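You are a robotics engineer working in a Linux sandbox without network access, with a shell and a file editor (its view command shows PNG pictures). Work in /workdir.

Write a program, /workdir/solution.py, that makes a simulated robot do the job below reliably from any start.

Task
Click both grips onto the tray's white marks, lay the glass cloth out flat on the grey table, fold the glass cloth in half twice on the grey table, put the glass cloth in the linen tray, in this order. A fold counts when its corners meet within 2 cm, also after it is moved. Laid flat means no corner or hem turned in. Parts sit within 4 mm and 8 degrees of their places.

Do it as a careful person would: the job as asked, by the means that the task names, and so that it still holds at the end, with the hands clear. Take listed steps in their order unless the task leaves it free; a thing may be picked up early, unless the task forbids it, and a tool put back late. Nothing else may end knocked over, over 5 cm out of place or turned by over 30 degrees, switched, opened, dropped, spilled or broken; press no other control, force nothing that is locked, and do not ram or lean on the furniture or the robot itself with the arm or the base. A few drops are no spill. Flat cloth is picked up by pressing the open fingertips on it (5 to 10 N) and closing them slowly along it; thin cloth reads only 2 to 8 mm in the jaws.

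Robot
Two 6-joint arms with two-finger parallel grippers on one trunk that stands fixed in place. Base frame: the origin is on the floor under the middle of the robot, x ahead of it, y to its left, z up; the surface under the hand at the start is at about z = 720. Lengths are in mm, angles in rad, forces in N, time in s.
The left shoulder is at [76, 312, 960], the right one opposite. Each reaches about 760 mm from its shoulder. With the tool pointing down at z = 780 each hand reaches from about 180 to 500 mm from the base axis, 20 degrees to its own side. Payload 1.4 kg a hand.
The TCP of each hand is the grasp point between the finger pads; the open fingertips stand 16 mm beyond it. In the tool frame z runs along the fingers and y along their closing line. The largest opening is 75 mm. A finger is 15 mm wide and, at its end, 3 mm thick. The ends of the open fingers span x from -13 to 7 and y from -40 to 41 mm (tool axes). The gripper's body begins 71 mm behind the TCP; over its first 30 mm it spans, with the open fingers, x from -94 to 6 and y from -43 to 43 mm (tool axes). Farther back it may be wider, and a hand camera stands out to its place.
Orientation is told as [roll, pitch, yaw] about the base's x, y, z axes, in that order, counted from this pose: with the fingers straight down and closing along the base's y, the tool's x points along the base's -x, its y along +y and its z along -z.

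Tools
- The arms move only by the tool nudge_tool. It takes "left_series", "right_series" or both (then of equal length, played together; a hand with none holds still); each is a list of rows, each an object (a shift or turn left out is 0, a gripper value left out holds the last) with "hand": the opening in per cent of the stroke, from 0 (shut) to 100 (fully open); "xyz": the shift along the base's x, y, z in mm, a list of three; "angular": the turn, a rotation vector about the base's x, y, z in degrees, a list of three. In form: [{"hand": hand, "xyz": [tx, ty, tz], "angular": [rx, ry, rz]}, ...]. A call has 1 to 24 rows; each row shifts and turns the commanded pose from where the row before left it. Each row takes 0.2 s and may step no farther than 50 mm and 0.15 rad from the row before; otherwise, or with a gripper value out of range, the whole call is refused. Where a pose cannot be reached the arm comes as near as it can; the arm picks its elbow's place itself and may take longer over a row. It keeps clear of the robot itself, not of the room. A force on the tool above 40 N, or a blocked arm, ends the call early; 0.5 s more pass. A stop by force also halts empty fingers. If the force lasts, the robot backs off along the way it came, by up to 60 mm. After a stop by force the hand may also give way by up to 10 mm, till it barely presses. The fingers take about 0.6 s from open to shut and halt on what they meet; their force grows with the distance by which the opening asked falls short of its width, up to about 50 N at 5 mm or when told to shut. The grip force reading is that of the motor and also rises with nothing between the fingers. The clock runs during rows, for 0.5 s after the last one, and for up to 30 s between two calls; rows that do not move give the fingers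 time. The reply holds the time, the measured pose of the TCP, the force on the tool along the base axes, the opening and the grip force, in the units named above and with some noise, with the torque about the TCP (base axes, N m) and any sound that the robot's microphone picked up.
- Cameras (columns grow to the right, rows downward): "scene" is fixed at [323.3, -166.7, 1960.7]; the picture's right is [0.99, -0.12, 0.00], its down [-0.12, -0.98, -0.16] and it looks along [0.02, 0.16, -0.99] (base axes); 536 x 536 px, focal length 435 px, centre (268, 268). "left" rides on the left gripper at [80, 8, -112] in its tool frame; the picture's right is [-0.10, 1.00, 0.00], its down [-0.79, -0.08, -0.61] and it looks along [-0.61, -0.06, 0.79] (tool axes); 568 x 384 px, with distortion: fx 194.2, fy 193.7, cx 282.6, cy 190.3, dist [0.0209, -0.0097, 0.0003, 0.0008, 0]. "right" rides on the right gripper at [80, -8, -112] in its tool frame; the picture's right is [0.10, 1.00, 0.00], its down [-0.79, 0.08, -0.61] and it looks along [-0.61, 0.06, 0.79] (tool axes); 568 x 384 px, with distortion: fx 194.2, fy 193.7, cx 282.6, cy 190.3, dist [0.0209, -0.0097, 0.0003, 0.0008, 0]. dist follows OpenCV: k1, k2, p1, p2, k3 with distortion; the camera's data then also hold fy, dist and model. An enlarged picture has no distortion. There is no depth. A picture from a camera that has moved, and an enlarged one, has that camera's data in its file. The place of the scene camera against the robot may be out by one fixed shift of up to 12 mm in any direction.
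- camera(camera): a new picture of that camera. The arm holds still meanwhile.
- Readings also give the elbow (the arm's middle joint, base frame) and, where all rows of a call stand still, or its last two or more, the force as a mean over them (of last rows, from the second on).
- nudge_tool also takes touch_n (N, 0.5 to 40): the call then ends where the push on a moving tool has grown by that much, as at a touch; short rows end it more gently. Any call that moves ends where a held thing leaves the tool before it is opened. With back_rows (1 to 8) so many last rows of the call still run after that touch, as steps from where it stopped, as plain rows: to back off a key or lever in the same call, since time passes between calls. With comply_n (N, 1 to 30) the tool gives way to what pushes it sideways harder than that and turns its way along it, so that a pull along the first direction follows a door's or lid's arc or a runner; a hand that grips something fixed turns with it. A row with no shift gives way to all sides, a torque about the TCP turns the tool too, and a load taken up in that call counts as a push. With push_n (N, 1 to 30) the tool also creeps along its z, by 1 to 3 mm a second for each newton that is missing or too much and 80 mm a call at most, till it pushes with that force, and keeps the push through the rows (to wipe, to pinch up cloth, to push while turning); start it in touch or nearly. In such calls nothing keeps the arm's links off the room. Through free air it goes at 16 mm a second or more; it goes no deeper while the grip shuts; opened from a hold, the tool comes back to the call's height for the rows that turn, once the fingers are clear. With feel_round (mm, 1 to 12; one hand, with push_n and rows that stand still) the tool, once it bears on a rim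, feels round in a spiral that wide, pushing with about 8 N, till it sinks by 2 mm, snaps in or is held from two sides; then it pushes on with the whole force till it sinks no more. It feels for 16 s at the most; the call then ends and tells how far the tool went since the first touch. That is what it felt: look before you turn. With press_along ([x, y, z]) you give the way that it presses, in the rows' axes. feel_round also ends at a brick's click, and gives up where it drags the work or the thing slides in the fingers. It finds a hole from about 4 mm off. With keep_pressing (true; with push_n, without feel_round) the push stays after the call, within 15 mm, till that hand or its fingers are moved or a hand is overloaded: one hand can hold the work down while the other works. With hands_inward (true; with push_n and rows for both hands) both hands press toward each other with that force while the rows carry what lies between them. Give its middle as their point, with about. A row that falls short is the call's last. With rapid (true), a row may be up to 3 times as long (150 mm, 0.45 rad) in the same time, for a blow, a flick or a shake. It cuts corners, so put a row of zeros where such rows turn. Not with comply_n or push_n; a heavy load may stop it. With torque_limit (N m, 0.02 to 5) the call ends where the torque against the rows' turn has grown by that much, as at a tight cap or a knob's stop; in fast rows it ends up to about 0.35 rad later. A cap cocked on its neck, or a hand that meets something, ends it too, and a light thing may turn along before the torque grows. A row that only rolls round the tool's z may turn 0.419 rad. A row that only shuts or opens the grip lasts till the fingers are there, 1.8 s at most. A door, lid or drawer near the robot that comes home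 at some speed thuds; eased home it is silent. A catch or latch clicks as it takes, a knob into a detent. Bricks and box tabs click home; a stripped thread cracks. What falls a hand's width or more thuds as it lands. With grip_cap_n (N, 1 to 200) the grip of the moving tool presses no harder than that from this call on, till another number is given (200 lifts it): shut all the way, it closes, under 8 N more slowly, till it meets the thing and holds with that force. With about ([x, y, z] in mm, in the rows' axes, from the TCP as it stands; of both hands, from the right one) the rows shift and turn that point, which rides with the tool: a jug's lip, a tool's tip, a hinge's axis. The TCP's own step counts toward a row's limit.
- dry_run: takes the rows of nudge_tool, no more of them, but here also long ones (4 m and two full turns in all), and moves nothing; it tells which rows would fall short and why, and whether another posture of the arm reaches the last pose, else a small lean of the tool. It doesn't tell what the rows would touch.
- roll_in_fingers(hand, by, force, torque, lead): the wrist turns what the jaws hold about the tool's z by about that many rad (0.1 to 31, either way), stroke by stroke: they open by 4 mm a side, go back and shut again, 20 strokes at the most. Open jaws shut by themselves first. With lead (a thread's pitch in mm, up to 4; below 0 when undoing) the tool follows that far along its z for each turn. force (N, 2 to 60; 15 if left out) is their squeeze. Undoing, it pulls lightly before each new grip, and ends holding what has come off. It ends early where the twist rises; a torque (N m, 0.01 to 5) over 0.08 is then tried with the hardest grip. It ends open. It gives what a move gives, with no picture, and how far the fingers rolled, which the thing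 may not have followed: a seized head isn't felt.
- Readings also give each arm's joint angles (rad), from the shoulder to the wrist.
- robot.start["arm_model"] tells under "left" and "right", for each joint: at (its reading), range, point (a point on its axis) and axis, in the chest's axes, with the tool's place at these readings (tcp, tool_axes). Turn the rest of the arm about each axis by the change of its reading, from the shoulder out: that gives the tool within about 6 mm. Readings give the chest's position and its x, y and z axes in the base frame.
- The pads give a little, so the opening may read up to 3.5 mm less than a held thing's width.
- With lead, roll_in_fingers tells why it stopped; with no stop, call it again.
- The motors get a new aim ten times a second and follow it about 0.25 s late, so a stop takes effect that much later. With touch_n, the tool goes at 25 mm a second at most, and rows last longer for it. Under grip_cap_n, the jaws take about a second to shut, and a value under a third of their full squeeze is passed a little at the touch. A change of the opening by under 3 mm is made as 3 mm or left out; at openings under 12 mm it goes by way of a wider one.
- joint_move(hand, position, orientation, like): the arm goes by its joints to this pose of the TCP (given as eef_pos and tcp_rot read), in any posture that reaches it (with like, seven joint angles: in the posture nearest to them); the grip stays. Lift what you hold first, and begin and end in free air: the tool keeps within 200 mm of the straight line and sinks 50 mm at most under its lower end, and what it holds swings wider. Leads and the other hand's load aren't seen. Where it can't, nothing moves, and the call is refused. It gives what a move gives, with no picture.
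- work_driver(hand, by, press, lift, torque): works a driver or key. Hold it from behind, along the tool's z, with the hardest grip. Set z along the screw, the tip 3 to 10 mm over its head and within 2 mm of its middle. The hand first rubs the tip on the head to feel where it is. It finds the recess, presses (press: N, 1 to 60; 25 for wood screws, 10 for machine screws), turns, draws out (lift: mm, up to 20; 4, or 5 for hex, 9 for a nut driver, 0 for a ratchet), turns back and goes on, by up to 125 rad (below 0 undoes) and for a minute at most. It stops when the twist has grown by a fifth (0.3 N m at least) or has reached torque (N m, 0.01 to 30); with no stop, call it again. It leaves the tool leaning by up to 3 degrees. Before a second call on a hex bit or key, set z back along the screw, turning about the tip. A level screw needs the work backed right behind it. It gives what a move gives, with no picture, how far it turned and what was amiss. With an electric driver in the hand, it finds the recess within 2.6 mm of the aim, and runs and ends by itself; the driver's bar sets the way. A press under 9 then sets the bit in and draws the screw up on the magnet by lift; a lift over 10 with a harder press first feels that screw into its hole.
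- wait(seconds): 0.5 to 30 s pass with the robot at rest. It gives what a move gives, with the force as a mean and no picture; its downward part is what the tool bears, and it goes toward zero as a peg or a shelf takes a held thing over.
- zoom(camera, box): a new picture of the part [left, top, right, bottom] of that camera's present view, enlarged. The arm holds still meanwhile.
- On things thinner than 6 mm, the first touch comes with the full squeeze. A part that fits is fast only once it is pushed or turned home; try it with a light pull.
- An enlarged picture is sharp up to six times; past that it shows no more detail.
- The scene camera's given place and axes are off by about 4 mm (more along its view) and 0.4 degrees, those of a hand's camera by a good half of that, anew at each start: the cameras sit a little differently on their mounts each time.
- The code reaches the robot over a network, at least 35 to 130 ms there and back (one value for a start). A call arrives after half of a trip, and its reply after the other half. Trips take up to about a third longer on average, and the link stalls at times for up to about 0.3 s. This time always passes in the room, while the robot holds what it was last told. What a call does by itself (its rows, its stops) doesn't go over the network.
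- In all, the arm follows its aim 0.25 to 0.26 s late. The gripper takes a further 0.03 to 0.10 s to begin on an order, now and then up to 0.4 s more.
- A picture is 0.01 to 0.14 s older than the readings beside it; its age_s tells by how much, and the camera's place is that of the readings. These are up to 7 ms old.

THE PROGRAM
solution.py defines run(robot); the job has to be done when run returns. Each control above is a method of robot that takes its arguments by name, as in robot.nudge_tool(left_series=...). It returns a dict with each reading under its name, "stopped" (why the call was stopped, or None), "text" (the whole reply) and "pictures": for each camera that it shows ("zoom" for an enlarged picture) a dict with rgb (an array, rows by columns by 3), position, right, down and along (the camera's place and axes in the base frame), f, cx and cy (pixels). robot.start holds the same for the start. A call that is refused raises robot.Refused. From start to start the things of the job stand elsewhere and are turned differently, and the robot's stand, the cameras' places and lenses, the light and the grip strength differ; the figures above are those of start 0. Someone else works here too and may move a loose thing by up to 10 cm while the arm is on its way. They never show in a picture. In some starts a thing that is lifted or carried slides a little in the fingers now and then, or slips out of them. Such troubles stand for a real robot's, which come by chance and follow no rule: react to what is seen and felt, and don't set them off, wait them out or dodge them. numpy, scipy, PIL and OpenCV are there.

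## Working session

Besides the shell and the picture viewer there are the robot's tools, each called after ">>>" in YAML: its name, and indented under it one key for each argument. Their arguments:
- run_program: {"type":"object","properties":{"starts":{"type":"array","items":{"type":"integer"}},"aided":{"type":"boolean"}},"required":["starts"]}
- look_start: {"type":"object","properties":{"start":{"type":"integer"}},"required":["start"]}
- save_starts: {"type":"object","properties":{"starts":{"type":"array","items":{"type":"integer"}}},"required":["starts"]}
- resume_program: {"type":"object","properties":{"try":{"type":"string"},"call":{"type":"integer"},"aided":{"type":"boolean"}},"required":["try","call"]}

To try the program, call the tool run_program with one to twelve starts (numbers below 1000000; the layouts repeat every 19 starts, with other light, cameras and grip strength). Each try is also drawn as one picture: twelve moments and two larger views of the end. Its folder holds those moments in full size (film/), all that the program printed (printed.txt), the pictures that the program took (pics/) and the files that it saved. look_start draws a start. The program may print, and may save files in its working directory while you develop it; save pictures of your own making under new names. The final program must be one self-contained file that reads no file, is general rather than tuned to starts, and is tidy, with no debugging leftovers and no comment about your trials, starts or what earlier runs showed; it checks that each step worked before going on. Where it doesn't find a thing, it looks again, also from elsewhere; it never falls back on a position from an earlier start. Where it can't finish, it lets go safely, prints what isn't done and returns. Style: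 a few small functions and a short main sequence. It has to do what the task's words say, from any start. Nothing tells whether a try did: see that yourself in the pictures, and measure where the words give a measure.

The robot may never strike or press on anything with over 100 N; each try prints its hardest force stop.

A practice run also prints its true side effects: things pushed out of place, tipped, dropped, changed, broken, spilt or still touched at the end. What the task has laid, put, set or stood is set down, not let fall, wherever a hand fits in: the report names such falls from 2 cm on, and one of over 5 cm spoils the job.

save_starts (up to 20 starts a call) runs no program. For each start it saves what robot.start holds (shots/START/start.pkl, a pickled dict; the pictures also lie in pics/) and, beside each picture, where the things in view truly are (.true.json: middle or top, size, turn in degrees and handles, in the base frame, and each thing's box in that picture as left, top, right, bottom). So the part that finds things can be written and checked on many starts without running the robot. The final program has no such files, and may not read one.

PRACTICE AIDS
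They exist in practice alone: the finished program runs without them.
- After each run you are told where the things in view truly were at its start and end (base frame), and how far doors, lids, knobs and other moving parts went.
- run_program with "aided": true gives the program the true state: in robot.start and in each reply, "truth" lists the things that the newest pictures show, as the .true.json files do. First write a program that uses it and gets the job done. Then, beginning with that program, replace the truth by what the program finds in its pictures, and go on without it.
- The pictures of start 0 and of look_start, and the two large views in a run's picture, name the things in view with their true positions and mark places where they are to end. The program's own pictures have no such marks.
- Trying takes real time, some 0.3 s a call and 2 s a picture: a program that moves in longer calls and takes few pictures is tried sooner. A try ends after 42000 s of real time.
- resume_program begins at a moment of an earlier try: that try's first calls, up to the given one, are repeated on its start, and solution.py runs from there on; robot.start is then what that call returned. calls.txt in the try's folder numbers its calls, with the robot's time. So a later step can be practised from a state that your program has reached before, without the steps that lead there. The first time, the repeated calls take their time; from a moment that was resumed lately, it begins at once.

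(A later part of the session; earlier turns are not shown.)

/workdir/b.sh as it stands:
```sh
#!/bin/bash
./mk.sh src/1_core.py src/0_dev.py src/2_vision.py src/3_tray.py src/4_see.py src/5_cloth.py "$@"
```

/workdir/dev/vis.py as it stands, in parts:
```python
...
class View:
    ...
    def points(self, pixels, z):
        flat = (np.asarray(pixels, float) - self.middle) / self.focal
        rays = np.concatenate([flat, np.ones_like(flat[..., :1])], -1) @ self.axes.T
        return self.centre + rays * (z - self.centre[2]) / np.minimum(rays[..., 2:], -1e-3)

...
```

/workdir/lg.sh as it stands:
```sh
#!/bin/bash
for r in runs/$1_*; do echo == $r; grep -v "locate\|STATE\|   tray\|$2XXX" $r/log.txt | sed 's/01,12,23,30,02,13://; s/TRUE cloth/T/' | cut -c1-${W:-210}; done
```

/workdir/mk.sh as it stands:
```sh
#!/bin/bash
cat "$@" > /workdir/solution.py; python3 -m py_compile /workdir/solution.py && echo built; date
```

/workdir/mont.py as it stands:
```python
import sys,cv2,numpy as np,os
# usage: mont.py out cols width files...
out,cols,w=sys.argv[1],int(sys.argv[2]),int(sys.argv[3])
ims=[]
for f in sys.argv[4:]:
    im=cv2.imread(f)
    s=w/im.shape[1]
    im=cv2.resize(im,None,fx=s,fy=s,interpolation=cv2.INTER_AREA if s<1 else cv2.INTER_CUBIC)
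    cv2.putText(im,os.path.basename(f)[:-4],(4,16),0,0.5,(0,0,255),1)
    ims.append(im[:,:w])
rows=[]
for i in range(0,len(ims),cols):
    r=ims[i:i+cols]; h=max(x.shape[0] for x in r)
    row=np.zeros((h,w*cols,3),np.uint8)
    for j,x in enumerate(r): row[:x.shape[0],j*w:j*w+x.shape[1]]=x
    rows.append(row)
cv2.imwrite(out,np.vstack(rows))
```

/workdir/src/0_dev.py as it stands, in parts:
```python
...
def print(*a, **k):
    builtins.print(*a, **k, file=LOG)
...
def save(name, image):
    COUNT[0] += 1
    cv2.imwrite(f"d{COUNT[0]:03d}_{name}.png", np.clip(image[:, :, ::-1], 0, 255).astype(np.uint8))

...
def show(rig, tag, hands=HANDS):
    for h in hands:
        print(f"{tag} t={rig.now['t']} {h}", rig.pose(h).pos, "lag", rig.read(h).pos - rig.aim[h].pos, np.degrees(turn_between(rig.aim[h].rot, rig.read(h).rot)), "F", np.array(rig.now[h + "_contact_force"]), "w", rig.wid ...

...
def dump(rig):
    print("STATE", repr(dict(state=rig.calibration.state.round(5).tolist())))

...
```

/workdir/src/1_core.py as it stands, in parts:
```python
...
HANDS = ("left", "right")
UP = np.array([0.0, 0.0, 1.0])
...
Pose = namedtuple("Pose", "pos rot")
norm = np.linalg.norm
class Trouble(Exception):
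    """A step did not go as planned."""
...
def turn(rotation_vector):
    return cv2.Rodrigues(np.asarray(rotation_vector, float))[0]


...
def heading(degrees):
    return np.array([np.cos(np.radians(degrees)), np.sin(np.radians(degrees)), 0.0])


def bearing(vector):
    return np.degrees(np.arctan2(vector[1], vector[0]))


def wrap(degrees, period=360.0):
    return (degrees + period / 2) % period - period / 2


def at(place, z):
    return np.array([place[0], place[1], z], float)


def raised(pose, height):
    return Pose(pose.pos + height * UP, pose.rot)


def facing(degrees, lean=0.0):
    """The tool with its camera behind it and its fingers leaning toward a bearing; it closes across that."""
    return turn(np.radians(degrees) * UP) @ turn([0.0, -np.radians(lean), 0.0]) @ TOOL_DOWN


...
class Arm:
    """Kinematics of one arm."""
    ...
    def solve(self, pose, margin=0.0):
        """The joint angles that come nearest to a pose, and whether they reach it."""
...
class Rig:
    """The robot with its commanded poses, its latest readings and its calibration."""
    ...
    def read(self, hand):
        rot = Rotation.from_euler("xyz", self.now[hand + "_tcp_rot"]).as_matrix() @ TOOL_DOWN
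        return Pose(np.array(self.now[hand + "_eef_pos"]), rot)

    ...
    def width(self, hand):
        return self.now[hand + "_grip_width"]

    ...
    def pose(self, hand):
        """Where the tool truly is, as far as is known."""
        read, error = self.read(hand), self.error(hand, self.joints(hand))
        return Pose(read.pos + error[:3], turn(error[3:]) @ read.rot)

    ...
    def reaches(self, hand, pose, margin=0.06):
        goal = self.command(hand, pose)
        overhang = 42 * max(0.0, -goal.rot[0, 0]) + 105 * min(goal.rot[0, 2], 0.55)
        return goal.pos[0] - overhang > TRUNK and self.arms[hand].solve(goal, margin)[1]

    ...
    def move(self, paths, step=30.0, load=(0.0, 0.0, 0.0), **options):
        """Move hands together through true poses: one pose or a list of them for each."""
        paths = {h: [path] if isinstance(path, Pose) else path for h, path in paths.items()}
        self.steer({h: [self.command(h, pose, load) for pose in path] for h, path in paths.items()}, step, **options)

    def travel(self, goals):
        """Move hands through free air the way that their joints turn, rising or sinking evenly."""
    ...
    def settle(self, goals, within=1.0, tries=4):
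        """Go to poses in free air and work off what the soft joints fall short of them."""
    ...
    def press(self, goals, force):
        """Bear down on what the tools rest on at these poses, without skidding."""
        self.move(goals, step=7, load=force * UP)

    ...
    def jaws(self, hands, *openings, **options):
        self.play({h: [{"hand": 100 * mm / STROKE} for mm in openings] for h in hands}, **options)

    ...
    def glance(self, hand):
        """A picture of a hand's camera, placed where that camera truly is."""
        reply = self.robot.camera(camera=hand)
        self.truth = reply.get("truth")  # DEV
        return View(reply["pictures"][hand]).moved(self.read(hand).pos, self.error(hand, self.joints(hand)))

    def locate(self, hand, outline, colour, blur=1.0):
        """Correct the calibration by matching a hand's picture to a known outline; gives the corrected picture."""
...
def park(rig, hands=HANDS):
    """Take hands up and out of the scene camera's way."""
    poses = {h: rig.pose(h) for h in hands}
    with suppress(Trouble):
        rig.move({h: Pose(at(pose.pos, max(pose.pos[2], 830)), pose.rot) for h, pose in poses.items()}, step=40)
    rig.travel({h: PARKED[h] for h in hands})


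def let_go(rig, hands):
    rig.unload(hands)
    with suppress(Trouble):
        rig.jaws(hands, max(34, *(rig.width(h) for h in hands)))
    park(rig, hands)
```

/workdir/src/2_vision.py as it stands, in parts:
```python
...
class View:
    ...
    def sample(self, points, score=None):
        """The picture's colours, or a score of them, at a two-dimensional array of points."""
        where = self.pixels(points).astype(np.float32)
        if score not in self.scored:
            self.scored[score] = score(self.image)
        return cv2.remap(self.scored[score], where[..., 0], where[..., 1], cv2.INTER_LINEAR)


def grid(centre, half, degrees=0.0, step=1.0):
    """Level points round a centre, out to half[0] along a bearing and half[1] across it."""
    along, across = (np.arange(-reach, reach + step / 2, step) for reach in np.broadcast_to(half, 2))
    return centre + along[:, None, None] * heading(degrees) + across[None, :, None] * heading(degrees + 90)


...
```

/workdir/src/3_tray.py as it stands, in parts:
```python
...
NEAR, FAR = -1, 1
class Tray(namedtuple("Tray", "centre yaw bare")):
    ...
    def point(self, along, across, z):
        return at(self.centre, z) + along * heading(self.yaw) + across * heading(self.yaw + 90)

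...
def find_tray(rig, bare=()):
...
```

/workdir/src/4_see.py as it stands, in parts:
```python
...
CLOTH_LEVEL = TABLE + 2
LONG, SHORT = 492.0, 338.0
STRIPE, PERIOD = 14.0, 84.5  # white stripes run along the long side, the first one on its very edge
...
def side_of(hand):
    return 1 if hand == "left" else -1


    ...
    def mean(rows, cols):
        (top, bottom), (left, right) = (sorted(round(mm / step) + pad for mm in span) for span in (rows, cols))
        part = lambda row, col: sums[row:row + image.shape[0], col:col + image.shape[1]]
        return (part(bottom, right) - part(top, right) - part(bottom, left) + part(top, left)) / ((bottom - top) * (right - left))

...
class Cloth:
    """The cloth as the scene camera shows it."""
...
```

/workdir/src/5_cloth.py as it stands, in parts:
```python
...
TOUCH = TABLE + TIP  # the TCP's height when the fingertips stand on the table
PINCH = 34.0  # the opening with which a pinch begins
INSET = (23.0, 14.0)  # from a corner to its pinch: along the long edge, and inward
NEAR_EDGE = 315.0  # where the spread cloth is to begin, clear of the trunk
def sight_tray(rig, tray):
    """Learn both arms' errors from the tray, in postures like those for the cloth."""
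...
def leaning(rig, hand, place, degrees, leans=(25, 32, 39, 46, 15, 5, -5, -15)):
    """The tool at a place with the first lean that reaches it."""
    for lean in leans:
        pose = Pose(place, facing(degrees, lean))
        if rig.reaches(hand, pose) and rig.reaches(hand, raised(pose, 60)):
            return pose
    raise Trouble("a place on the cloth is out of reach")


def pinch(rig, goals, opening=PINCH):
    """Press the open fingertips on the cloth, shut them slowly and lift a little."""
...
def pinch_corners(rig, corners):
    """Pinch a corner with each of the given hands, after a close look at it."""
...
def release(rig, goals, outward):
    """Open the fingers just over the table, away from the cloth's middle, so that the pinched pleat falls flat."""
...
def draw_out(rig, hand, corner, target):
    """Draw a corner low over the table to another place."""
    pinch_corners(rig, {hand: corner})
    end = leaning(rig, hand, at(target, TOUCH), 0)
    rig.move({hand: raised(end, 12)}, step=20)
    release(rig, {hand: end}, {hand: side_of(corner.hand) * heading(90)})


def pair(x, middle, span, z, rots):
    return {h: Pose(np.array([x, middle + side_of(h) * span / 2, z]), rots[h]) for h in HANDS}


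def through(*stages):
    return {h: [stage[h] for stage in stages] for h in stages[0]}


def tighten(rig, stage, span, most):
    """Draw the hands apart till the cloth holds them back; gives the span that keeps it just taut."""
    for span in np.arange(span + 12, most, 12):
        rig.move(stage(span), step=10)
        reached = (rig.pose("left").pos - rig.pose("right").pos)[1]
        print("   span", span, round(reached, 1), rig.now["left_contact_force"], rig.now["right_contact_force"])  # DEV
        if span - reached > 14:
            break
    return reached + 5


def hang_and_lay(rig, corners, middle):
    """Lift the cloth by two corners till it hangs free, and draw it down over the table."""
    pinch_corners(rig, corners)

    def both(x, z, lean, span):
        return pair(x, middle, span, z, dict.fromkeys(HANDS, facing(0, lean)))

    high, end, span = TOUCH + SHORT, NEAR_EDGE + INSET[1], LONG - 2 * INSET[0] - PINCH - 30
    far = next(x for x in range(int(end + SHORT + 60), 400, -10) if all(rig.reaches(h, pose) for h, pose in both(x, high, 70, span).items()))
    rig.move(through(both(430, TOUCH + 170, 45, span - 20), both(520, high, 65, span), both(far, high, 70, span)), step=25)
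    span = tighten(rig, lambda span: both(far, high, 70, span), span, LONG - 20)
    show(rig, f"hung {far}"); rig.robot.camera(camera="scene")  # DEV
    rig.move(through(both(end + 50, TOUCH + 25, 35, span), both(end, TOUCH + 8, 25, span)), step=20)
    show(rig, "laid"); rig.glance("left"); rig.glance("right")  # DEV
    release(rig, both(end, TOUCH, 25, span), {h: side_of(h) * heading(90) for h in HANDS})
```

View /workdir/m.png

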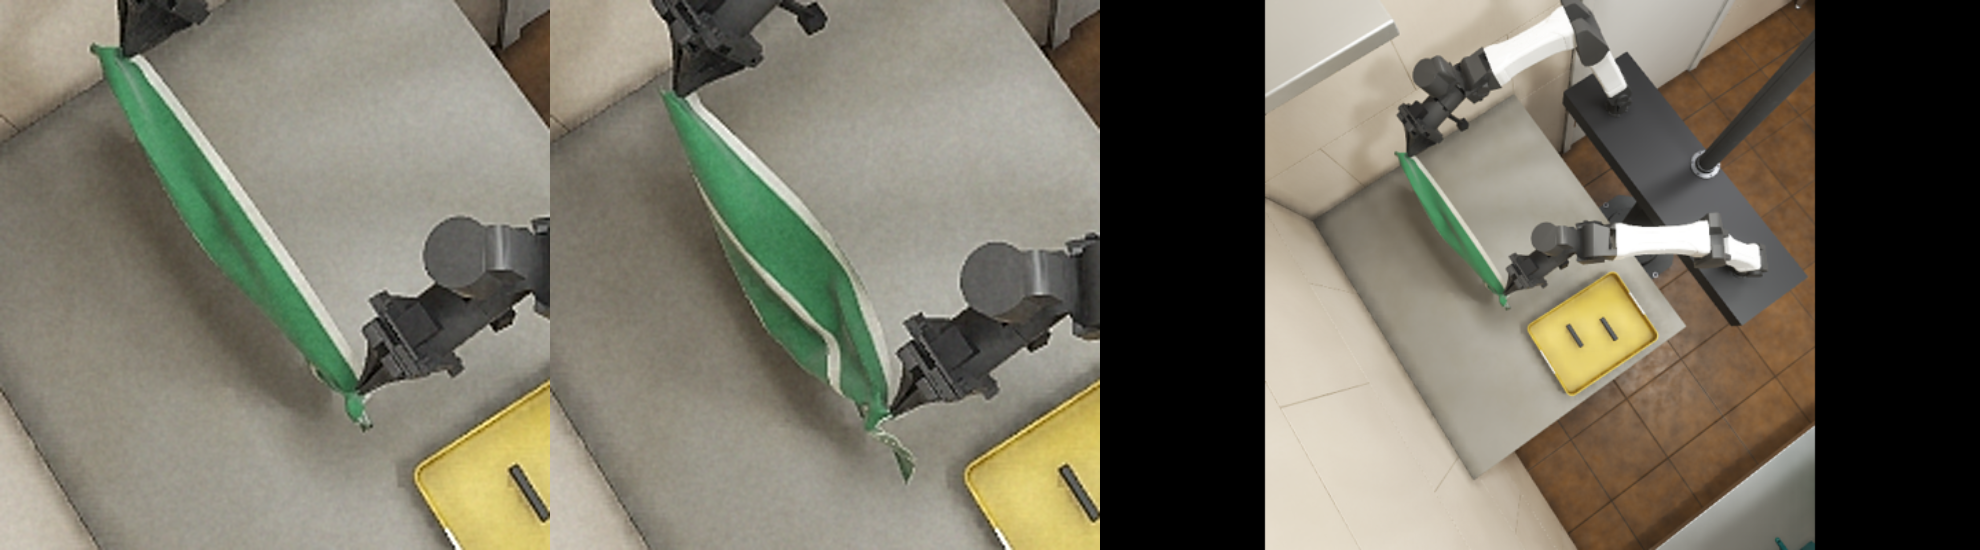

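```bash
cd /workdir; cat > dev/k3.py <<'E'
import pickle
exec("".join(open("/workdir/src/"+f).read() for f in ("1_core.py","2_vision.py")))
S=pickle.load(open('shots/9/start.pkl','rb'))
arms={h:Arm(S["arm_model"][h],np.array(S["chest position"])) for h in HANDS}
for y in (20,100,205):
  for z in (1065,):
    for lean in (60,70,80,90):
        out=[]
        for deg in (0,-15,-30):
          for m in (0.06,0.03):
            out.append(next((x for x in range(800,400,-5) if arms["left"].solve(Pose(np.array([x,y,z],float),facing(deg,lean)),m)[1]),0))
        print(y,z,lean,out)
print("c0 by left at table")
for lean in (25,32,39,46):
    print(lean,[next((y for y in range(-300,300,5) if arms["left"].solve(Pose(np.array([x,y,740],float),facing(-15,lean)),0.06)[1]),0) for x in (350,400,450)])
E
python3 dev/k3.py
```

```text
20 1065 60 [620, 620, 640, 640, 645, 645]
20 1065 70 [670, 670, 690, 690, 690, 690]
20 1065 80 [710, 710, 730, 730, 730, 730]
20 1065 90 [740, 740, 755, 755, 755, 755]
100 1065 60 [665, 665, 675, 675, 670, 670]
100 1065 70 [710, 710, 720, 720, 715, 715]
100 1065 80 [750, 750, 760, 760, 750, 750]
100 1065 90 [775, 775, 785, 785, 775, 780]
205 1065 60 [700, 700, 700, 700, 685, 685]
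205 1065 70 [740, 745, 745, 745, 730, 730]
205 1065 80 [780, 780, 780, 780, 765, 765]
205 1065 90 [800, 800, 800, 800, 790, 790]
c0 by left at table
25 [-200, -170, -135]
32 [-220, -195, -165]
39 [-240, -220, -190]
46 [-255, -240, -215]
```

```bash
cd /workdir
python3 - <<'E'
p='src/5_cloth.py'; s=open(p).read()
s=s.replace("INSET = (23.0, 14.0)","INSET = (23.0, 11.0)")
s=s.replace("rig.reaches(hand, raised(pose, 60))","rig.reaches(hand, raised(pose, 110))")
s=s[:s.index("def pair(")]+'''def through(*stages):
    return {h: [stage[h] for stage in stages] for h in stages[0]}


def tighten(rig, stage, span, most):
    """Draw the hands apart till the cloth holds them back; gives the span that keeps it just taut."""
    for span in np.arange(span + 12, most, 12):
        rig.move(stage(span), step=10)
        reached = (rig.pose("left").pos - rig.pose("right").pos)[1]
        if span - reached > 14:
            break
    print("   span", span, round(reached, 1))  # DEV
    return reached + 5


def hang_and_lay(rig, corners, middle):
    """Lift the cloth by two corners till it hangs free, and draw it down over the table."""
    pinch_corners(rig, corners)

    def both(x, z, lean, span):
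        return {h: Pose(np.array([x, middle + side_of(h) * span / 2, z]), facing(0, lean)) for h in HANDS}

    high, end, span = TOUCH + SHORT, NEAR_EDGE + INSET[1], LONG - 2 * INSET[0] - PINCH - 30
    far = next(x for x in range(int(end + SHORT + 60), 400, -10) if all(rig.reaches(h, pose) for h, pose in both(x, high, 82, span + 40).items()))
    rig.move(through(both(430, TOUCH + 170, 45, span - 20), both(540, high, 68, span), both(far, high, 82, span)), step=25)
    span = tighten(rig, lambda span: both(far, high, 82, span), span, LONG - 20)
    show(rig, f"hung {far}")  # DEV
    rig.move(through(both(end + 40, TOUCH + 25, 35, span), both(end, TOUCH + 8, 22, span)), step=20)
    release(rig, both(end, TOUCH, 22, span), {h: side_of(h) * heading(90) for h in HANDS})


def pinch_flat(rig, cloth, goals):
    """Pinch a cloth that lies level, after matching the hands' pictures to it."""
    rig.jaws(list(goals), PINCH)
    rig.travel({h: raised(goal, 110) for h, goal in goals.items()})
    for height in (110, 45):
        rig.move({h: raised(goal, height) for h, goal in goals.items()})
        for hand in goals:
            rig.locate(hand, cloth.outline, greenness)
    pinch(rig, goals)


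def fold_lengthwise(rig, cloth, ends):
    """Lift the cloth by the ends of its middle line, so that both halves hang together, and draw them down."""
    inward = {h: bearing(ends[other] - ends[h]) for h, other in zip(HANDS, HANDS[::-1])}
    goals = {h: leaning(rig, h, at(ends[h] + 14 * heading(inward[h]), TOUCH), inward[h], (0, 8, 16, 24)) for h in HANDS}
    pinch_flat(rig, cloth, goals)
    middle, span = np.mean([goal.pos[1] for goal in goals.values()]), norm(goals["left"].pos - goals["right"].pos) + 4

    def both(x, z, tilt):
        square = {h: turn(np.radians(-90 * side_of(h) - inward[h]) * UP) @ goals[h].rot for h in HANDS}
        return {h: Pose(np.array([x, middle + side_of(h) * span / 2, z]), turn([0, -np.radians(tilt), 0]) @ square[h]) for h in HANDS}

    high, far = TOUCH + SHORT / 2 + 15, NEAR_EDGE + SHORT / 2 + 60
    tilt = next(tilt for tilt in range(20, 90, 5) if all(rig.reaches(h, pose) for h, pose in both(far, high, tilt).items()))
    rig.move(through(both(goals["left"].pos[0], TOUCH + 120, tilt / 2), both(far - 30, high, tilt), both(far, high, tilt)), step=20)
    show(rig, f"hung {far} {tilt}"); rig.glance("left")  # DEV
    rig.move(through(both(NEAR_EDGE + 45, TOUCH + 22, 10), both(NEAR_EDGE + 15, TOUCH + 8, 0)), step=15)
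    rig.glance("left")  # DEV
    release(rig, both(NEAR_EDGE + 15, TOUCH, 0), dict.fromkeys(HANDS, heading(180)))


def fold_across(rig, cloth, centre, line, edge):
    """Lift the strip by its middle, so that both halves hang together, and draw them down toward the tray."""
    goal = leaning(rig, "right", at(centre, TOUCH + 1), wrap(line - 90, 180), (30,))
    pinch_flat(rig, cloth, {"right": goal})

    def hand(y, z):
        return {"right": Pose(np.array([centre[0], y, z]), facing(0, 30))}

    high, start = TOUCH + LONG / 2 + 15, edge - LONG / 2 - 60
    rig.move(through(hand(centre[1], high - 60), hand(start, high)), step=20)
    show(rig, "hung", ["right"]); rig.glance("left"); rig.robot.camera(camera="scene")  # DEV
    rig.move(through(hand(edge - 30, TOUCH + 24), hand(edge, TOUCH + 10)), step=15)
    release(rig, hand(edge, TOUCH + 2), {"right": heading(90)})
'''
open(p,'w').write(s)
p='src/4_see.py'; s=open(p).read()
s+='''
    def flat_corners(self):
        """The near and the far corner on each hand's side, if the cloth lies flat and square to the robot."""
        corners = self.corners()
        near, far = corner_pair(corners, 0), corner_pair(corners, 180)
        if near and far:
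            ring = np.array([near["left"].place, near["right"].place, far["left"].place, far["right"].place])
            sides, diagonals = norm(ring - np.roll(ring, -1, 0), axis=1), norm(ring[:2] - ring[2:], axis=1)
            area = (self.green > 0).sum() / (LONG * (SHORT - 4 * STRIPE))
            print("   flat?", sides, diagonals, round(area, 3))  # DEV
            if np.abs(sides - [LONG, SHORT] * 2).max() < 14 and np.ptp(diagonals) < 25 and area > 0.93:
                return {"left": ring[[0, 3]], "right": ring[[1, 2]]}

    def stripe_border(self, place, degrees):
        """Where a stripe begins, within 9 mm of a place along a bearing."""
        line = grid(place, (9, 6), degrees, 0.5)
        return line[np.argmin(np.abs(self.view.sample(line, greenness).mean(1) - 0.03))].mean(0)

    def box(self):
        """The middle, the sides (long one first) and the bearing of the smallest rectangle round the green."""
        centre, size, angle = cv2.minAreaRect(self.points[ndimage.binary_opening(self.green > 0, iterations=2)][:, :2].astype(np.float32))
        return at(centre, CLOTH_LEVEL), sorted(size)[::-1], wrap(angle + 90 * (size[0] < size[1]), 180)


def corner_pair(corners, degrees):
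    """The corners of a long edge for both hands, where the cloth lies beyond that edge toward a bearing."""
    turned = [corner for corner in corners if abs(wrap(corner.inward - degrees)) < 50]
    for first in turned:
        for second in turned:
            apart = (first.place - second.place) @ heading(degrees + 90) * side_of(first.hand)
            if first.score > 0.8 and first.hand != second.hand and first.hemmed == second.hemmed and apart > 150:
                return {first.hand: first, second.hand: second}
'''
open(p,'w').write(s)
E
cat > dev/s3.py <<'E'

def spread(rig, middle):
    for _ in range(5):
        cloth = Cloth(rig)
        flat = cloth.flat_corners()
        dump(rig)
        if flat:
            return cloth, flat
        corners = corner_pair(cloth.corners(), 0)
        left = corners["left"]
        if norm(left.place - corners["right"].place) < 300:
            target = left.place + 130 * heading(left.inward + 135)
            draw_out(rig, "right", left, (max(target[0], 350), target[1]))
        else:
            hang_and_lay(rig, corners, middle)
    raise Trouble("not flat")

def run(robot):
    rig = Rig(robot)
    park(rig)
    tray = find_tray(rig, (NEAR, FAR))
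    sight_tray(rig, tray)
    edge = min(tray.point(a, -125, 0)[1] for a in (-150, 150))
    middle = min(0, edge - 283)
    try:
        cloth, flat = spread(rig, middle)
        ends = {h: cloth.stripe_border(flat[h].mean(0) - side_of(h) * 12 * heading(90), bearing(flat[h][1] - flat[h][0])) + side_of(h) * 12 * heading(90) for h in HANDS}
        print("   ends", ends, {h: flat[h].mean(0) for h in HANDS})
        fold_lengthwise(rig, cloth, ends)
        cloth = Cloth(rig); dump(rig)
        centre, size, line = cloth.box()
        print("   box", centre, size, line)
        fold_across(rig, cloth, centre, line, min(edge - 70, 60))
    except (Trouble, IndexError, TypeError) as t:
        builtins.print("FAILED", repr(t))
        let_go(rig, HANDS)
    print("   box", Cloth(rig).box())
    dump(rig)
E
sed -i 's/print("STATE", repr/print("STATE", rig.now["t"], repr/' src/0_dev.py
./b.sh dev/s3.py
```

```text
built
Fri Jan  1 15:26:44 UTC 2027
```

>>> run_program:
  starts: [0,9,17]
  aided: true

```text
start 0: the program ran to its end; ended at 124 s after 82 calls; force stops 0; side effects: none; picture: runs/024_start0/film.png
truly, at the start (base frame, mm): linen tray middle [442.0, 261.0, 740.0], turned -90.0 degrees; tray grip middle [393.0, 281.0, 736.0], turned -90.0 degrees; tray grip middle [492.0, 241.0, 736.0], turned -90.0 degrees; glass cloth middle [489.0, -268.0, 738.0], its own corners [[434.0, -154.0, 721.0], [576.0, -178.0, 721.0], [482.0, -300.0, 743.0], [325.0, -360.0, 722.0]], 30% lying open; grey table top [597.0, -61.0, 720.0], turned -90.0 degrees; linen tray top [442.0, 261.0, 725.0], turned 0.0 degrees
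truly, at the end (base frame, mm): linen tray middle [447.0, 276.0, 740.0], turned -93.0 degrees; tray grip middle [398.0, 298.0, 736.0], turned -93.0 degrees; tray grip middle [496.0, 254.0, 736.0], turned -93.0 degrees; glass cloth middle [474.0, -141.0, 721.0], its own corners [[310.0, 107.0, 721.0], [637.0, 95.0, 722.0], [634.0, -391.0, 721.0], [305.0, -378.0, 723.0]], 98% lying open; grey table top [597.0, -61.0, 720.0], turned -90.0 degrees; linen tray top [447.0, 276.0, 725.0], turned -3.0 degrees
FAILED Trouble('a place is out of reach')

start 9: the program ran to its end; ended at 99 s after 57 calls; force stops 0; side effects: none; picture: runs/024_start9/film.png
truly, at the start (base frame, mm): linen tray middle [505.0, 218.0, 740.0], turned -92.0 degrees; tray grip middle [456.0, 240.0, 736.0], turned -92.0 degrees; tray grip middle [555.0, 196.0, 736.0], turned -92.0 degrees; glass cloth middle [539.0, -318.0, 738.0], its own corners [[484.0, -204.0, 721.0], [626.0, -228.0, 721.0], [532.0, -350.0, 743.0], [375.0, -410.0, 722.0]], 30% lying open; grey table top [647.0, -111.0, 720.0], turned -90.0 degrees; linen tray top [505.0, 218.0, 725.0], turned -2.0 degrees
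truly, at the end (base frame, mm): linen tray middle [505.0, 218.0, 740.0], turned -92.0 degrees; tray grip middle [456.0, 240.0, 736.0], turned -92.0 degrees; tray grip middle [555.0, 196.0, 736.0], turned -92.0 degrees; glass cloth middle [748.0, -182.0, 730.0], its own corners [[717.0, 59.0, 721.0], [746.0, -3.0, 721.0], [776.0, -403.0, 721.0], [709.0, -397.0, 741.0]], 32% lying open; grey table top [647.0, -111.0, 720.0], turned -90.0 degrees; linen tray top [505.0, 218.0, 725.0], turned -2.0 degrees
FAILED Trouble('a place is out of reach')

start 17: the program ran to its end; ended at 183 s after 119 calls; force stops 0; side effects: none; picture: runs/024_start17/film.png
truly, at the start (base frame, mm): linen tray middle [397.0, 372.0, 740.0], turned -91.0 degrees; tray grip middle [348.0, 393.0, 736.0], turned -91.0 degrees; tray grip middle [447.0, 351.0, 736.0], turned -91.0 degrees; glass cloth middle [439.0, -168.0, 738.0], its own corners [[384.0, -54.0, 721.0], [526.0, -78.0, 721.0], [432.0, -200.0, 743.0], [275.0, -260.0, 722.0]], 30% lying open; grey table top [547.0, 39.0, 720.0], turned -90.0 degrees; linen tray top [397.0, 372.0, 725.0], turned -1.0 degrees
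truly, at the end (base frame, mm): linen tray middle [397.0, 372.0, 740.0], turned -91.0 degrees; tray grip middle [348.0, 393.0, 736.0], turned -91.0 degrees; tray grip middle [447.0, 351.0, 736.0], turned -91.0 degrees; glass cloth middle [396.0, -69.0, 731.0], its own corners [[349.0, -89.0, 721.0], [444.0, -143.0, 722.0], [522.0, -37.0, 721.0], [290.0, -231.0, 728.0]], 34% lying open; grey table top [547.0, 39.0, 720.0], turned -90.0 degrees; linen tray top [397.0, 372.0, 725.0], turned -1.0 degrees
```

```bash
cd /workdir; W=200 ./lg.sh 024 'corners\|close'; grep locate runs/024_start17/log.txt | tail -6 | cut -c1-190; python3 mont.py m.png 4 400 $(ls runs/024_start0/d*_cloth.png | tail -1) $(ls runs/024_start9/d*_cloth.png | tail -1) $(ls runs/024_start17/d*_cloth.png | tail -3) $(ls runs/024_start17/pics/*_left.png | tail -3 | head -2) $(ls runs/024_start17/pics/*_scene.png | tail -1)
```

```text
== runs/024_start0
   T [[434, -154, 721], [576, -178, 721], [482, -300, 743], [325, -360, 722]] 0.3 784.0  [144.  155.6 169.4 233.1 155.3 310. ] {}
   close right [(0.97, [-16.8, -78.7], -21, 'left', True), (0.9, [-6.9, -9.9], -18, 'left', True)]
   pinch right off [-1.6 -0.9 -2.5] tilt [-0.3 -0.8] drift -2.5 F [-1.5, -1.0, 13.1] w 3.0
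   widths [3.0]
   T [[389, 7, 721], [573, -129, 721], [486, -295, 732], [323, -364, 722]] 0.45 768.0  [228.8 187.7 177.3 376.8 317.4 343.1] {}
   close right [(0.91, [-7.5, -10.1], -30, 'right', True)]
   close left [(0.9, [2.8, -13.4], -12, 'left', True)]
   pinch right off [-2.  -0.1 -2. ] tilt [-0.3 -0.7] drift -0.8 F [-0.7, -0.5, 12.0] w 2.3
   pinch left off [ 1.  -3.7  4.7] tilt [-0.3 -1.1] drift -3.5 F [-1.5, -0.1, 15.4] w 2.1
   widths [2.3, 2.1]
   span 442.0 422.5
hung 724 t=87.5 left [ 719.8   55.6 1063.8] lag [ -1.6 -11.2  -8.1] [-0.2  0.7 -1.5] F [ 6.  -4.4  0.9] w 2.1
hung 724 t=87.5 right [ 723.8 -366.9 1072.1] lag [-2.1  8.5 -1.1] [0.6 0.5 1.1] F [-1.7  2.1 -0.4] w 2.3
   T [[311, 107, 721], [637, 95, 722], [634, -392, 721], [311, -371, 722]] 0.98 735.0  [326.2 487.  323.7 478.  594.4 568.7] {}
   flat? [474.  324.7 484.4 323.4] [593.1 563.5] 0.956
   close left [(0.93, [1.0, -9.5], 3, 'left', True)]
   close right [(0.61, [3.3, -13.1], 12, 'right', True)]
   note: 117.4 ["right hand out of reach, approached as far as the arm can: row 5 (row 5: the arm would meet the robot's body; short by 6.0 mm and 0.017 rad)"]
   note: 120.1 ["left hand out of reach, approached as far as the arm can: row 2 (row 2: the arm would meet the robot's body; short by 12.0 mm and 0.0 rad)"]
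   T [[310, 107, 721], [637, 95, 722], [634, -391, 721], [305, -378, 723]] 0.98 728.0  [327.2 486.  329.3 485.  594.1 577.9] {}
   box (array([ 481.9, -145. ,  722. ]), [493.0176086425781, 321.39984130859375], 89.32437133789062)
== runs/024_start17
   T [[384, -54, 721], [526, -78, 721], [432, -200, 743], [275, -260, 722]] 0.3 784.0  [144.  155.6 169.4 233.1 155.3 310. ] {}
   close right [(0.92, [-16.1, -76.8], -21, 'left', True), (0.87, [-5.4, -7.0], -21, 'left', True)]
   pinch right off [-0.5  0.5 -1.2] tilt [-0.4 -1.2] drift -2.5 F [-0.8, -0.5, 13.2] w 2.6
   widths [2.4]
   T [[339, 106, 721], [531, -31, 721], [437, -194, 732], [273, -265, 722]] 0.45 770.0  [235.9 188.5 179.  376.8 315.8 348.3] {}
   close right [(0.92, [-7.0, -6.0], -27, 'right', True)]
   close left [(0.8, [12.1, -5.9], -24, 'left', True)]
   pinch right off [-0.5 -1.2 -0.4] tilt [-0.3 -0.4] drift -1.6 F [0.0, -0.5, 10.6] w 2.2
   pinch left off [-1.7  1.3  1. ] tilt [ 0.1 -0. ] drift -1.8 F [-1.9, 0.5, 17.3] w 2.8
   widths [2.2, 2.6]
   span 442.0 423.1
hung 724 t=87.3 left [ 724.4  163.3 1071.1] lag [ -1.9 -10.4  -6.3] [-0.4  1.  -1.2] F [ 1.1 -2.1  0.4] w 2.6
hung 724 t=87.3 right [ 725.8 -259.9 1071.2] lag [ 0.5  9.8 -5.2] [0.5 0.9 1.2] F [3.7 1.2 0.8] w 2.2
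   T [[290, 204, 721], [620, 223, 722], [642, -271, 721], [312, -274, 721]] 0.97 731.0  [330.5 494.5 330.  478.5 591.2 584.7] {}
   flat? [478.3 330.2 497.1 328.4] [594.3 582.4] 0.974
   ends {'left': array([468.9, 205.2, 722. ]), 'right': array([ 486.4, -282.2,  722. ])} {'left': array([469.4, 205.2, 722. ]), 'right': array([ 486.4, -282.2,  722. ])}
   pinch left off [-2.6 -1.4 -2.4] tilt [-1.  -1.1] drift 0.5 F [-0.1, 0.0, 13.3] w 2.9
   pinch right off [-2.   1.4 -0.1] tilt [ 0.2 -0.1] drift -1.8 F [-1.9, 0.3, 10.5] w 2.2
   widths [2.8, 1.9]
hung 544.0 20 t=128.7 left [541.3 192.1 918.1] lag [-3.4 -1.8 -0.5] [-0.1  0.1  0.2] F [-5.4  1.2 -0.8] w 2.8
hung 544.0 20 t=128.7 right [ 543.  -269.9  924.6] lag [-2.5  3.6 -0.7] [0.1 0.4 0.2] F [-9.9 -2.1 -1.8] w 1.9
   T [[472, 211, 723], [473, 212, 725], [477, -282, 721], [457, -281, 721]] 0.49 736.0  [  2.4 494.   20.  492.2 493.  493.3] {}
   box [413.1 -43.  722. ] [496.9884033203125, 175.62335205078125] 87.94596862792969
   pinch right off [-4.8 -2.4 -2.7] tilt [-1.  -0.7] drift 1.0 F [-1.9, -1.4, 11.9] w 2.3
   widths [2.2]
hung t=168.9 right [ 414.4 -244.3  996.2] lag [ 1.  3. -4.] [-0.4  0.2 -0.3] F [2.8 1.4 1.8] w 2.2
   T [[349, -89, 721], [444, -143, 722], [522, -37, 721], [290, -231, 728]] 0.34 761.0  [109.3 131.6 302.5 153.9 180.6 177.5] {}
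   box (array([399.7, -67.8, 722. ]), [311.2713317871094, 246.8170166015625], 24.36245346069336)
== runs/024_start9
   T [[484, -204, 721], [626, -228, 721], [532, -350, 743], [375, -410, 722]] 0.3 784.0  [144.  155.6 169.4 233.1 155.3 310. ] {}
   close right [(0.96, [-15.7, -76.0], -15, 'left', True), (0.87, [-3.7, -6.7], -18, 'left', True)]
   pinch right off [ 0.4 -1.2  1. ] tilt [ 0.1 -0.8] drift -4.2 F [-1.1, -0.4, 13.6] w 2.9
   widths [2.4]
   T [[437, -56, 721], [634, -195, 721], [536, -346, 733], [373, -416, 722]] 0.44 772.0  [241.1 180.4 177.7 365.6 306.7 342. ] {}
   close right [(0.92, [-4.3, -7.3], -27, 'right', True)]
   close left [(0.75, [0.5, -7.9], -15, 'left', True)]
   pinch right off [-0.5 -2.1  1.7] tilt [-0.1 -0.6] drift -1.1 F [0.3, -0.3, 10.6] w 2.6
   pinch left off [-0.3 -1.1  3.6] tilt [-0.1 -0.7] drift -3.1 F [0.0, -1.2, 13.8] w 2.6
   widths [2.6, 2.9]
   note: 91.2 ['left hand out of reach, approached as far as the arm can: row 23 (row 23: the arm is stretched; short by 6.0 mm and 0.0 rad)']
   T [[717, 59, 721], [746, -3, 721], [776, -403, 721], [709, -397, 741]] 0.32 759.0  [ 68.4 401.1  70.2 456.5 465.8 396.2] {}
   box (array([ 736.4, -172. ,  722. ]), [481.0654296875, 134.16883850097656], 86.18592071533203)
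   locate#8 left chg [-5.2  2.6 -2.8] [ 0.8  0.3 -0.2] err [ 11.8 -15.4   0. ] [-1.9 -3.7  4.5] sd [0.8 0.8 0.6] [0.4 0.3 0.2] fit 768 / 787 chi 2.6
   locate#9 right chg [8.8 0.3 3.7] [ 0.  -1.7 -0.5] err [  1.1 -13.9  -0.7] [-0.2 -1.  -0.9] sd [0.7 0.7 0.6] [0.4 0.2 0.1] fit 808 / 822 chi 4.8
   locate#10 left chg [-0.6 -0.3 -0.1] [-0.  -0.  -0.3] err [  6.7 -12.9  -2.4] [-1.1 -3.3  4.3] sd [0.4 0.4 0.4] [0.4 0.2 0.1] fit 771 / 839 chi 0.8
   locate#11 right chg [ 0.1 -1.2 -0.1] [-0.1  0.  -0.2] err [ 10.4 -13.4   2.2] [-0.1 -2.7 -1.4] sd [0.4 0.3 0.3] [0.3 0.1 0.1] fit 836 / 858 chi 0.8
   locate#13 right chg [-6.1  0.3 -4. ] [-0.4  1.   0.6] err [12.4 -6.4  5.4] [ 1.4 -2.4 -1.8] sd [0.5 1.2 0.5] [0.1 0.2 0.1] fit 1461 / 1529 chi 5.0
   locate#14 right chg [-0.1  1.   0.3] [-0.  -0.2  0. ] err [ 6.4 -6.2  1.1] [ 1.1 -1.4 -1.1] sd [0.4 1.3 0.4] [0.1 0.2 0.1] fit 1505 / 2080 chi 0.6
```

View /workdir/m.png

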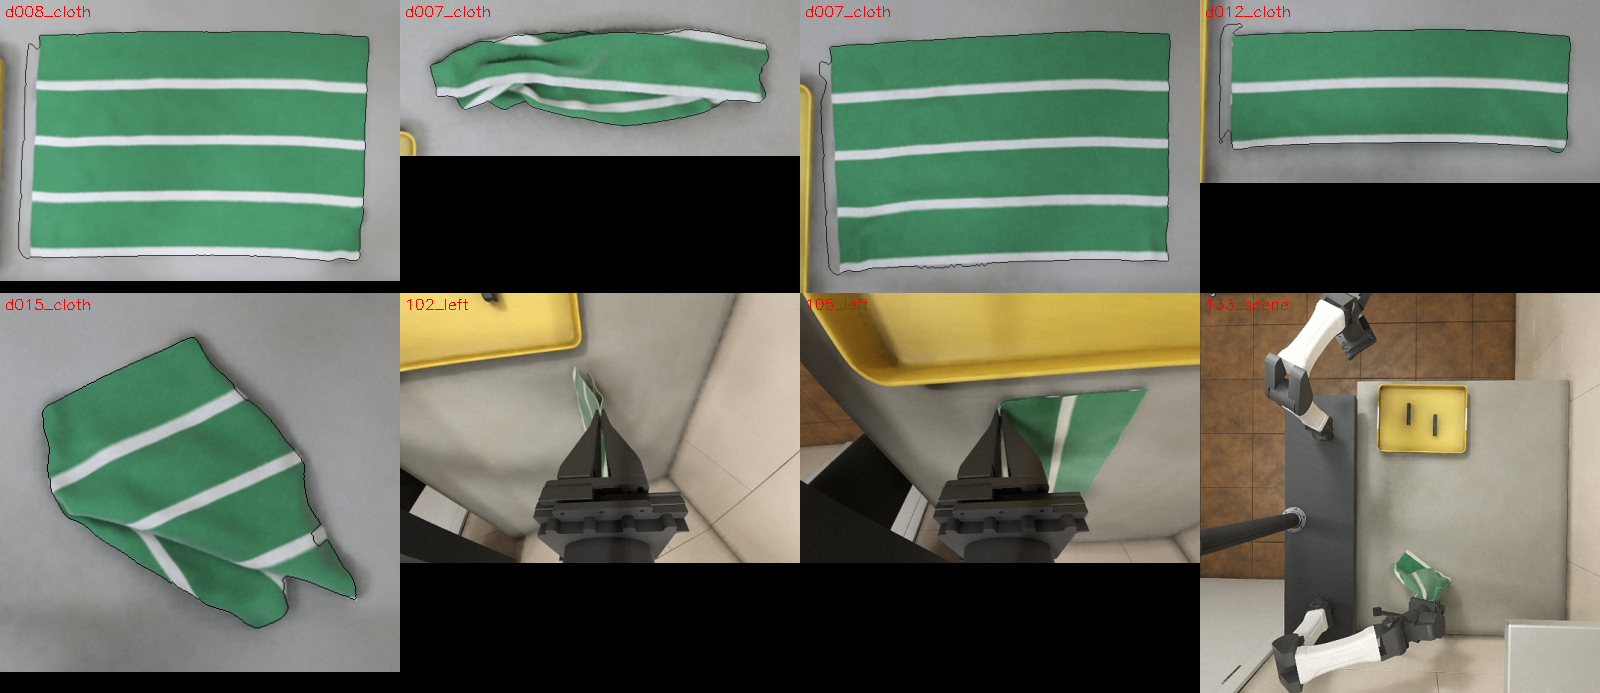

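```bash
cd /workdir
grep STATE runs/024_start17/log.txt | cut -c1-200; grep -n zoom runs/024_start17/calls.txt | tr '\n' ' '; grep STATE runs/024_start0/log.txt | cut -c1-20; grep zoom runs/024_start0/calls.txt | tr '\n' ' '
```

```text
STATE 20.7 {'state': [-0.00161, -0.00369, -0.00495, -0.06198, -0.01425, 0.07697, -0.0075, -0.00048, -0.00055, -0.0098, 0.00851, 0.00734, 0.06352, -8.35971, -0.15711]}
STATE 51.2 {'state': [-0.00161, -0.00369, -0.00495, -0.06198, -0.01425, 0.07697, -0.0075, -0.00048, -0.00055, -0.0098, 0.00851, 0.00734, 0.06352, -8.35971, -0.15711]}
STATE 101.1 {'state': [-0.00161, -0.00369, -0.00495, -0.06198, -0.01425, 0.07697, -0.0075, -0.00048, -0.00055, -0.0098, 0.00851, 0.00734, 0.06352, -8.35971, -0.15711]}
STATE 141.7 {'state': [-3e-05, -0.00263, 0.00853, -0.06736, -0.00308, 0.07092, -0.0169, 0.00509, -0.02083, -0.02843, 0.01307, 0.01047, -3.3957, -8.29311, -0.1647]}
STATE 183.2 {'state': [-0.00104, -0.00229, 0.00746, -0.06698, -0.00349, 0.06989, -0.00699, 0.00952, -0.01565, -0.02294, 0.00874, 0.01066, -3.75072, -8.53108, -0.25523]}
3:3 3.9 s zoom 4:4 4.0 s zoom 17:17 20.8 s zoom 18:18 20.9 s zoom 34:34 51.2 s zoom 35:35 51.3 s zoom 64:64 101.2 s zoom 65:65 101.3 s zoom 91:91 141.8 s zoom 92:92 141.9 s zoom 118:118 183.2 s zoom 119:119 183.3 s zoom STATE 21.2 {'state':
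STATE 55.1 {'state':
STATE 102.0 {'state'
STATE 123.6 {'state'
3 4.0 s zoom 4 4.2 s zoom 17 21.3 s zoom 18 21.5 s zoom 36 55.2 s zoom 37 55.4 s zoom 65 102.1 s zoom 66 102.2 s zoom 81 123.7 s zoom 82 123.8 s zoom 
```

```bash
cd /workdir; cat >> src/0_dev.py <<'E'
# DEV-BEGIN
def restore(rig, state):
    rig.calibration.state = np.array(state); rig.calibration.spread *= 0.15
S17 = [-3e-05, -0.00263, 0.00853, -0.06736, -0.00308, 0.07092, -0.0169, 0.00509, -0.02083, -0.02843, 0.01307, 0.01047, -3.3957, -8.29311, -0.1647]
# DEV-END
E
cat > dev/p1.py <<'E'

def test(rig, hand, place, degrees, lean, opening, force, tag, lift=30):
    cloth = Cloth(rig)
    goal = Pose(at(place, TOUCH + 1), facing(degrees, lean)); goals = {hand: goal}
    rig.jaws([hand], opening)
    rig.travel({hand: raised(goal, 70)})
    rig.locate(hand, cloth.outline, greenness)
    rig.settle({hand: raised(goal, 9)}, within=1.3)
    rig.move({hand: raised(goal, 1)}, step=8)
    rig.press(goals, force)
    rig.jaws([hand], *np.arange(opening, 11, -7)[1:], 0)
    w, f = rig.width(hand), rig.now[hand + "_contact_force"]
    try:
        rig.move({hand: [goal, raised(goal, lift)]}, step=15)
    except Trouble as t: print(t)
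    print("TEST", tag, opening, force, "F", f, "w", w, rig.width(hand))
    save("t_" + tag, rig.glance(hand).image[60:260, 130:430])
    rig.move({hand: raised(goal, 2)}, step=10)
    rig.press(goals, 3)
    rig.jaws([hand], 14, opening * 0.7, opening + 6)
    rig.move({hand: raised(goal, 30)}, step=15)
    park(rig, [hand])

def run(robot):
    rig = Rig(robot); restore(rig, S17)
    test(rig, "right", (410, -220), 0, 25, 34, 24, "centre25")
    test(rig, "left", (415, 130), 0, 25, 70, 10, "centre70")
    test(rig, "right", (340, -120), 0, 15, 34, 10, "closed")
    test(rig, "right", (490, -40), 0, 25, 34, 10, "open")
    test(rig, "left", (415, 50), 0, 0, 34, 4, "centre4")
    Cloth(rig)
E
./b.sh dev/p1.py
```

```text
built
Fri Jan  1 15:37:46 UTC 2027
```

>>> resume_program:
  try: "024_start17"
  call: 92
  aided: true

```text
start 17: the program crashed; ended at 153 s after 10 calls; force stops 1, the hardest at 45 N; side effects: glass cloth is still touched; picture: runs/025_start17/film.png
truly, at the start (base frame, mm): linen tray middle [397.0, 372.0, 740.0], turned -91.0 degrees; tray grip middle [348.0, 393.0, 736.0], turned -91.0 degrees; tray grip middle [447.0, 351.0, 736.0], turned -91.0 degrees; glass cloth middle [439.0, -168.0, 738.0], its own corners [[384.0, -54.0, 721.0], [526.0, -78.0, 721.0], [432.0, -200.0, 743.0], [275.0, -260.0, 722.0]], 30% lying open; grey table top [547.0, 39.0, 720.0], turned -90.0 degrees; linen tray top [397.0, 372.0, 725.0], turned -1.0 degrees
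truly, at the end (base frame, mm): linen tray middle [397.0, 372.0, 740.0], turned -91.0 degrees; tray grip middle [348.0, 393.0, 736.0], turned -91.0 degrees; tray grip middle [447.0, 351.0, 736.0], turned -91.0 degrees; glass cloth middle [398.0, -33.0, 723.0], its own corners [[472.0, 211.0, 723.0], [473.0, 212.0, 725.0], [481.0, -281.0, 721.0], [461.0, -280.0, 721.0]], 49% lying open; grey table top [547.0, 39.0, 720.0], turned -90.0 degrees; linen tray top [397.0, 372.0, 725.0], turned -1.0 degrees
Traceback (most recent call last):
  File "solution.py", line 1035, in run
    test(rig, "right", (410, -220), 0, 25, 34, 24, "centre25")
    ~~~~^^^^^^^^^^^^^^^^^^^^^^^^^^^^^^^^^^^^^^^^^^^^^^^^^^^^^^
  File "solution.py", line 1019, in test
    rig.press(goals, force)
    ~~~~~~~~~^^^^^^^^^^^^^^
  File "solution.py", line 248, in press
    self.move(goals, step=7, load=force * UP)
    ~~~~~~~~~^^^^^^^^^^^^^^^^^^^^^^^^^^^^^^^^
  File "solution.py", line 219, in move
    self.steer({h: [self.command(h, pose, load) for pose in path] for h, path in paths.items()}, step, **options)
    ~~~~~~~~~~^^^^^^^^^^^^^^^^^^^^^^^^^^^^^^^^^^^^^^^^^^^^^^^^^^^^^^^^^^^^^^^^^^^^^^^^^^^^^^^^^^^^^^^^^^^^^^^^^^^
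  File "solution.py", line 214, in steer
    self.play(rows, **options)
    ~~~~~~~~~^^^^^^^^^^^^^^^^^
  File "solution.py", line 203, in play
    raise Trouble(self.now["stopped"] or "a place is out of reach")
<run_path>.Trouble: stopped in row 16 (right hand): the force on the tool passed its limit at 45 N (the readings are from after the stop); the commanded pose is now the measured one
```

```bash
cd /workdir; sed -i 's/34, 24, "centre25"/34, 18, "centre18"/' dev/p1.py; ./b.sh dev/p1.py
```

```text
built
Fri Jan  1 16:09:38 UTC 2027
```

>>> resume_program:
  try: "024_start17"
  call: 92
  aided: true

```text
start 17: the program crashed; ended at 154 s after 11 calls; force stops 0; side effects: glass cloth is still touched; picture: runs/026_start17/film.png
truly, at the start (base frame, mm): linen tray middle [397.0, 372.0, 740.0], turned -91.0 degrees; tray grip middle [348.0, 393.0, 736.0], turned -91.0 degrees; tray grip middle [447.0, 351.0, 736.0], turned -91.0 degrees; glass cloth middle [439.0, -168.0, 738.0], its own corners [[384.0, -54.0, 721.0], [526.0, -78.0, 721.0], [432.0, -200.0, 743.0], [275.0, -260.0, 722.0]], 30% lying open; grey table top [547.0, 39.0, 720.0], turned -90.0 degrees; linen tray top [397.0, 372.0, 725.0], turned -1.0 degrees
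truly, at the end (base frame, mm): linen tray middle [397.0, 372.0, 740.0], turned -91.0 degrees; tray grip middle [348.0, 393.0, 736.0], turned -91.0 degrees; tray grip middle [447.0, 351.0, 736.0], turned -91.0 degrees; glass cloth middle [399.0, -37.0, 723.0], its own corners [[472.0, 206.0, 723.0], [474.0, 207.0, 725.0], [489.0, -278.0, 721.0], [468.0, -278.0, 721.0]], 49% lying open; grey table top [547.0, 39.0, 720.0], turned -90.0 degrees; linen tray top [397.0, 372.0, 725.0], turned -1.0 degrees
Traceback (most recent call last):
  File "solution.py", line 1035, in run
    test(rig, "right", (410, -220), 0, 25, 34, 18, "centre18")
    ~~~~^^^^^^^^^^^^^^^^^^^^^^^^^^^^^^^^^^^^^^^^^^^^^^^^^^^^^^
  File "solution.py", line 1020, in test
    rig.jaws([hand], *np.arange(opening, 11, -7)[1:], 0)
    ~~~~~~~~^^^^^^^^^^^^^^^^^^^^^^^^^^^^^^^^^^^^^^^^^^^^
  File "solution.py", line 256, in jaws
    self.play({h: [{"hand": 100 * mm / STROKE} for mm in openings] for h in hands}, **options)
    ~~~~~~~~~^^^^^^^^^^^^^^^^^^^^^^^^^^^^^^^^^^^^^^^^^^^^^^^^^^^^^^^^^^^^^^^^^^^^^^^^^^^^^^^^^
  File "solution.py", line 203, in play
    raise Trouble(self.now["stopped"] or "a place is out of reach")
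<run_path>.Trouble: stopped in row 2 (right hand): the held thing left the tool; the commanded pose is now the measured one
```

```bash
cd /workdir; python3 - <<'E'
p='dev/p1.py'; s=open(p).read()
s=s.replace('''    rig.press(goals, force)
    rig.jaws([hand], *np.arange(opening, 11, -7)[1:], 0)
''','''    try:
        rig.press(goals, force)
        print("   pressed", rig.now[hand + "_contact_force"], rig.pose(hand).pos - goal.pos)
        rig.jaws([hand], *np.arange(opening, 11, -7)[1:], 0)
    except Trouble as t:
        print(t, rig.width(hand), rig.now[hand + "_contact_force"])
        with suppress(Trouble): rig.press(goals, min(force, 14)); rig.jaws([hand], 0)
''')
s=s.replace('''    rig.move({hand: raised(goal, 2)}, step=10)
    rig.press(goals, 3)
    rig.jaws([hand], 14, opening * 0.7, opening + 6)
''','''    with suppress(Trouble): rig.move({hand: raised(goal, 2)}, step=10); rig.press(goals, 3)
    with suppress(Trouble): rig.jaws([hand], 14, opening * 0.7, opening + 6)
''')
open(p,'w').write(s)
E
./b.sh dev/p1.py
```

```text
built
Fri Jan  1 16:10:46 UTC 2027
```

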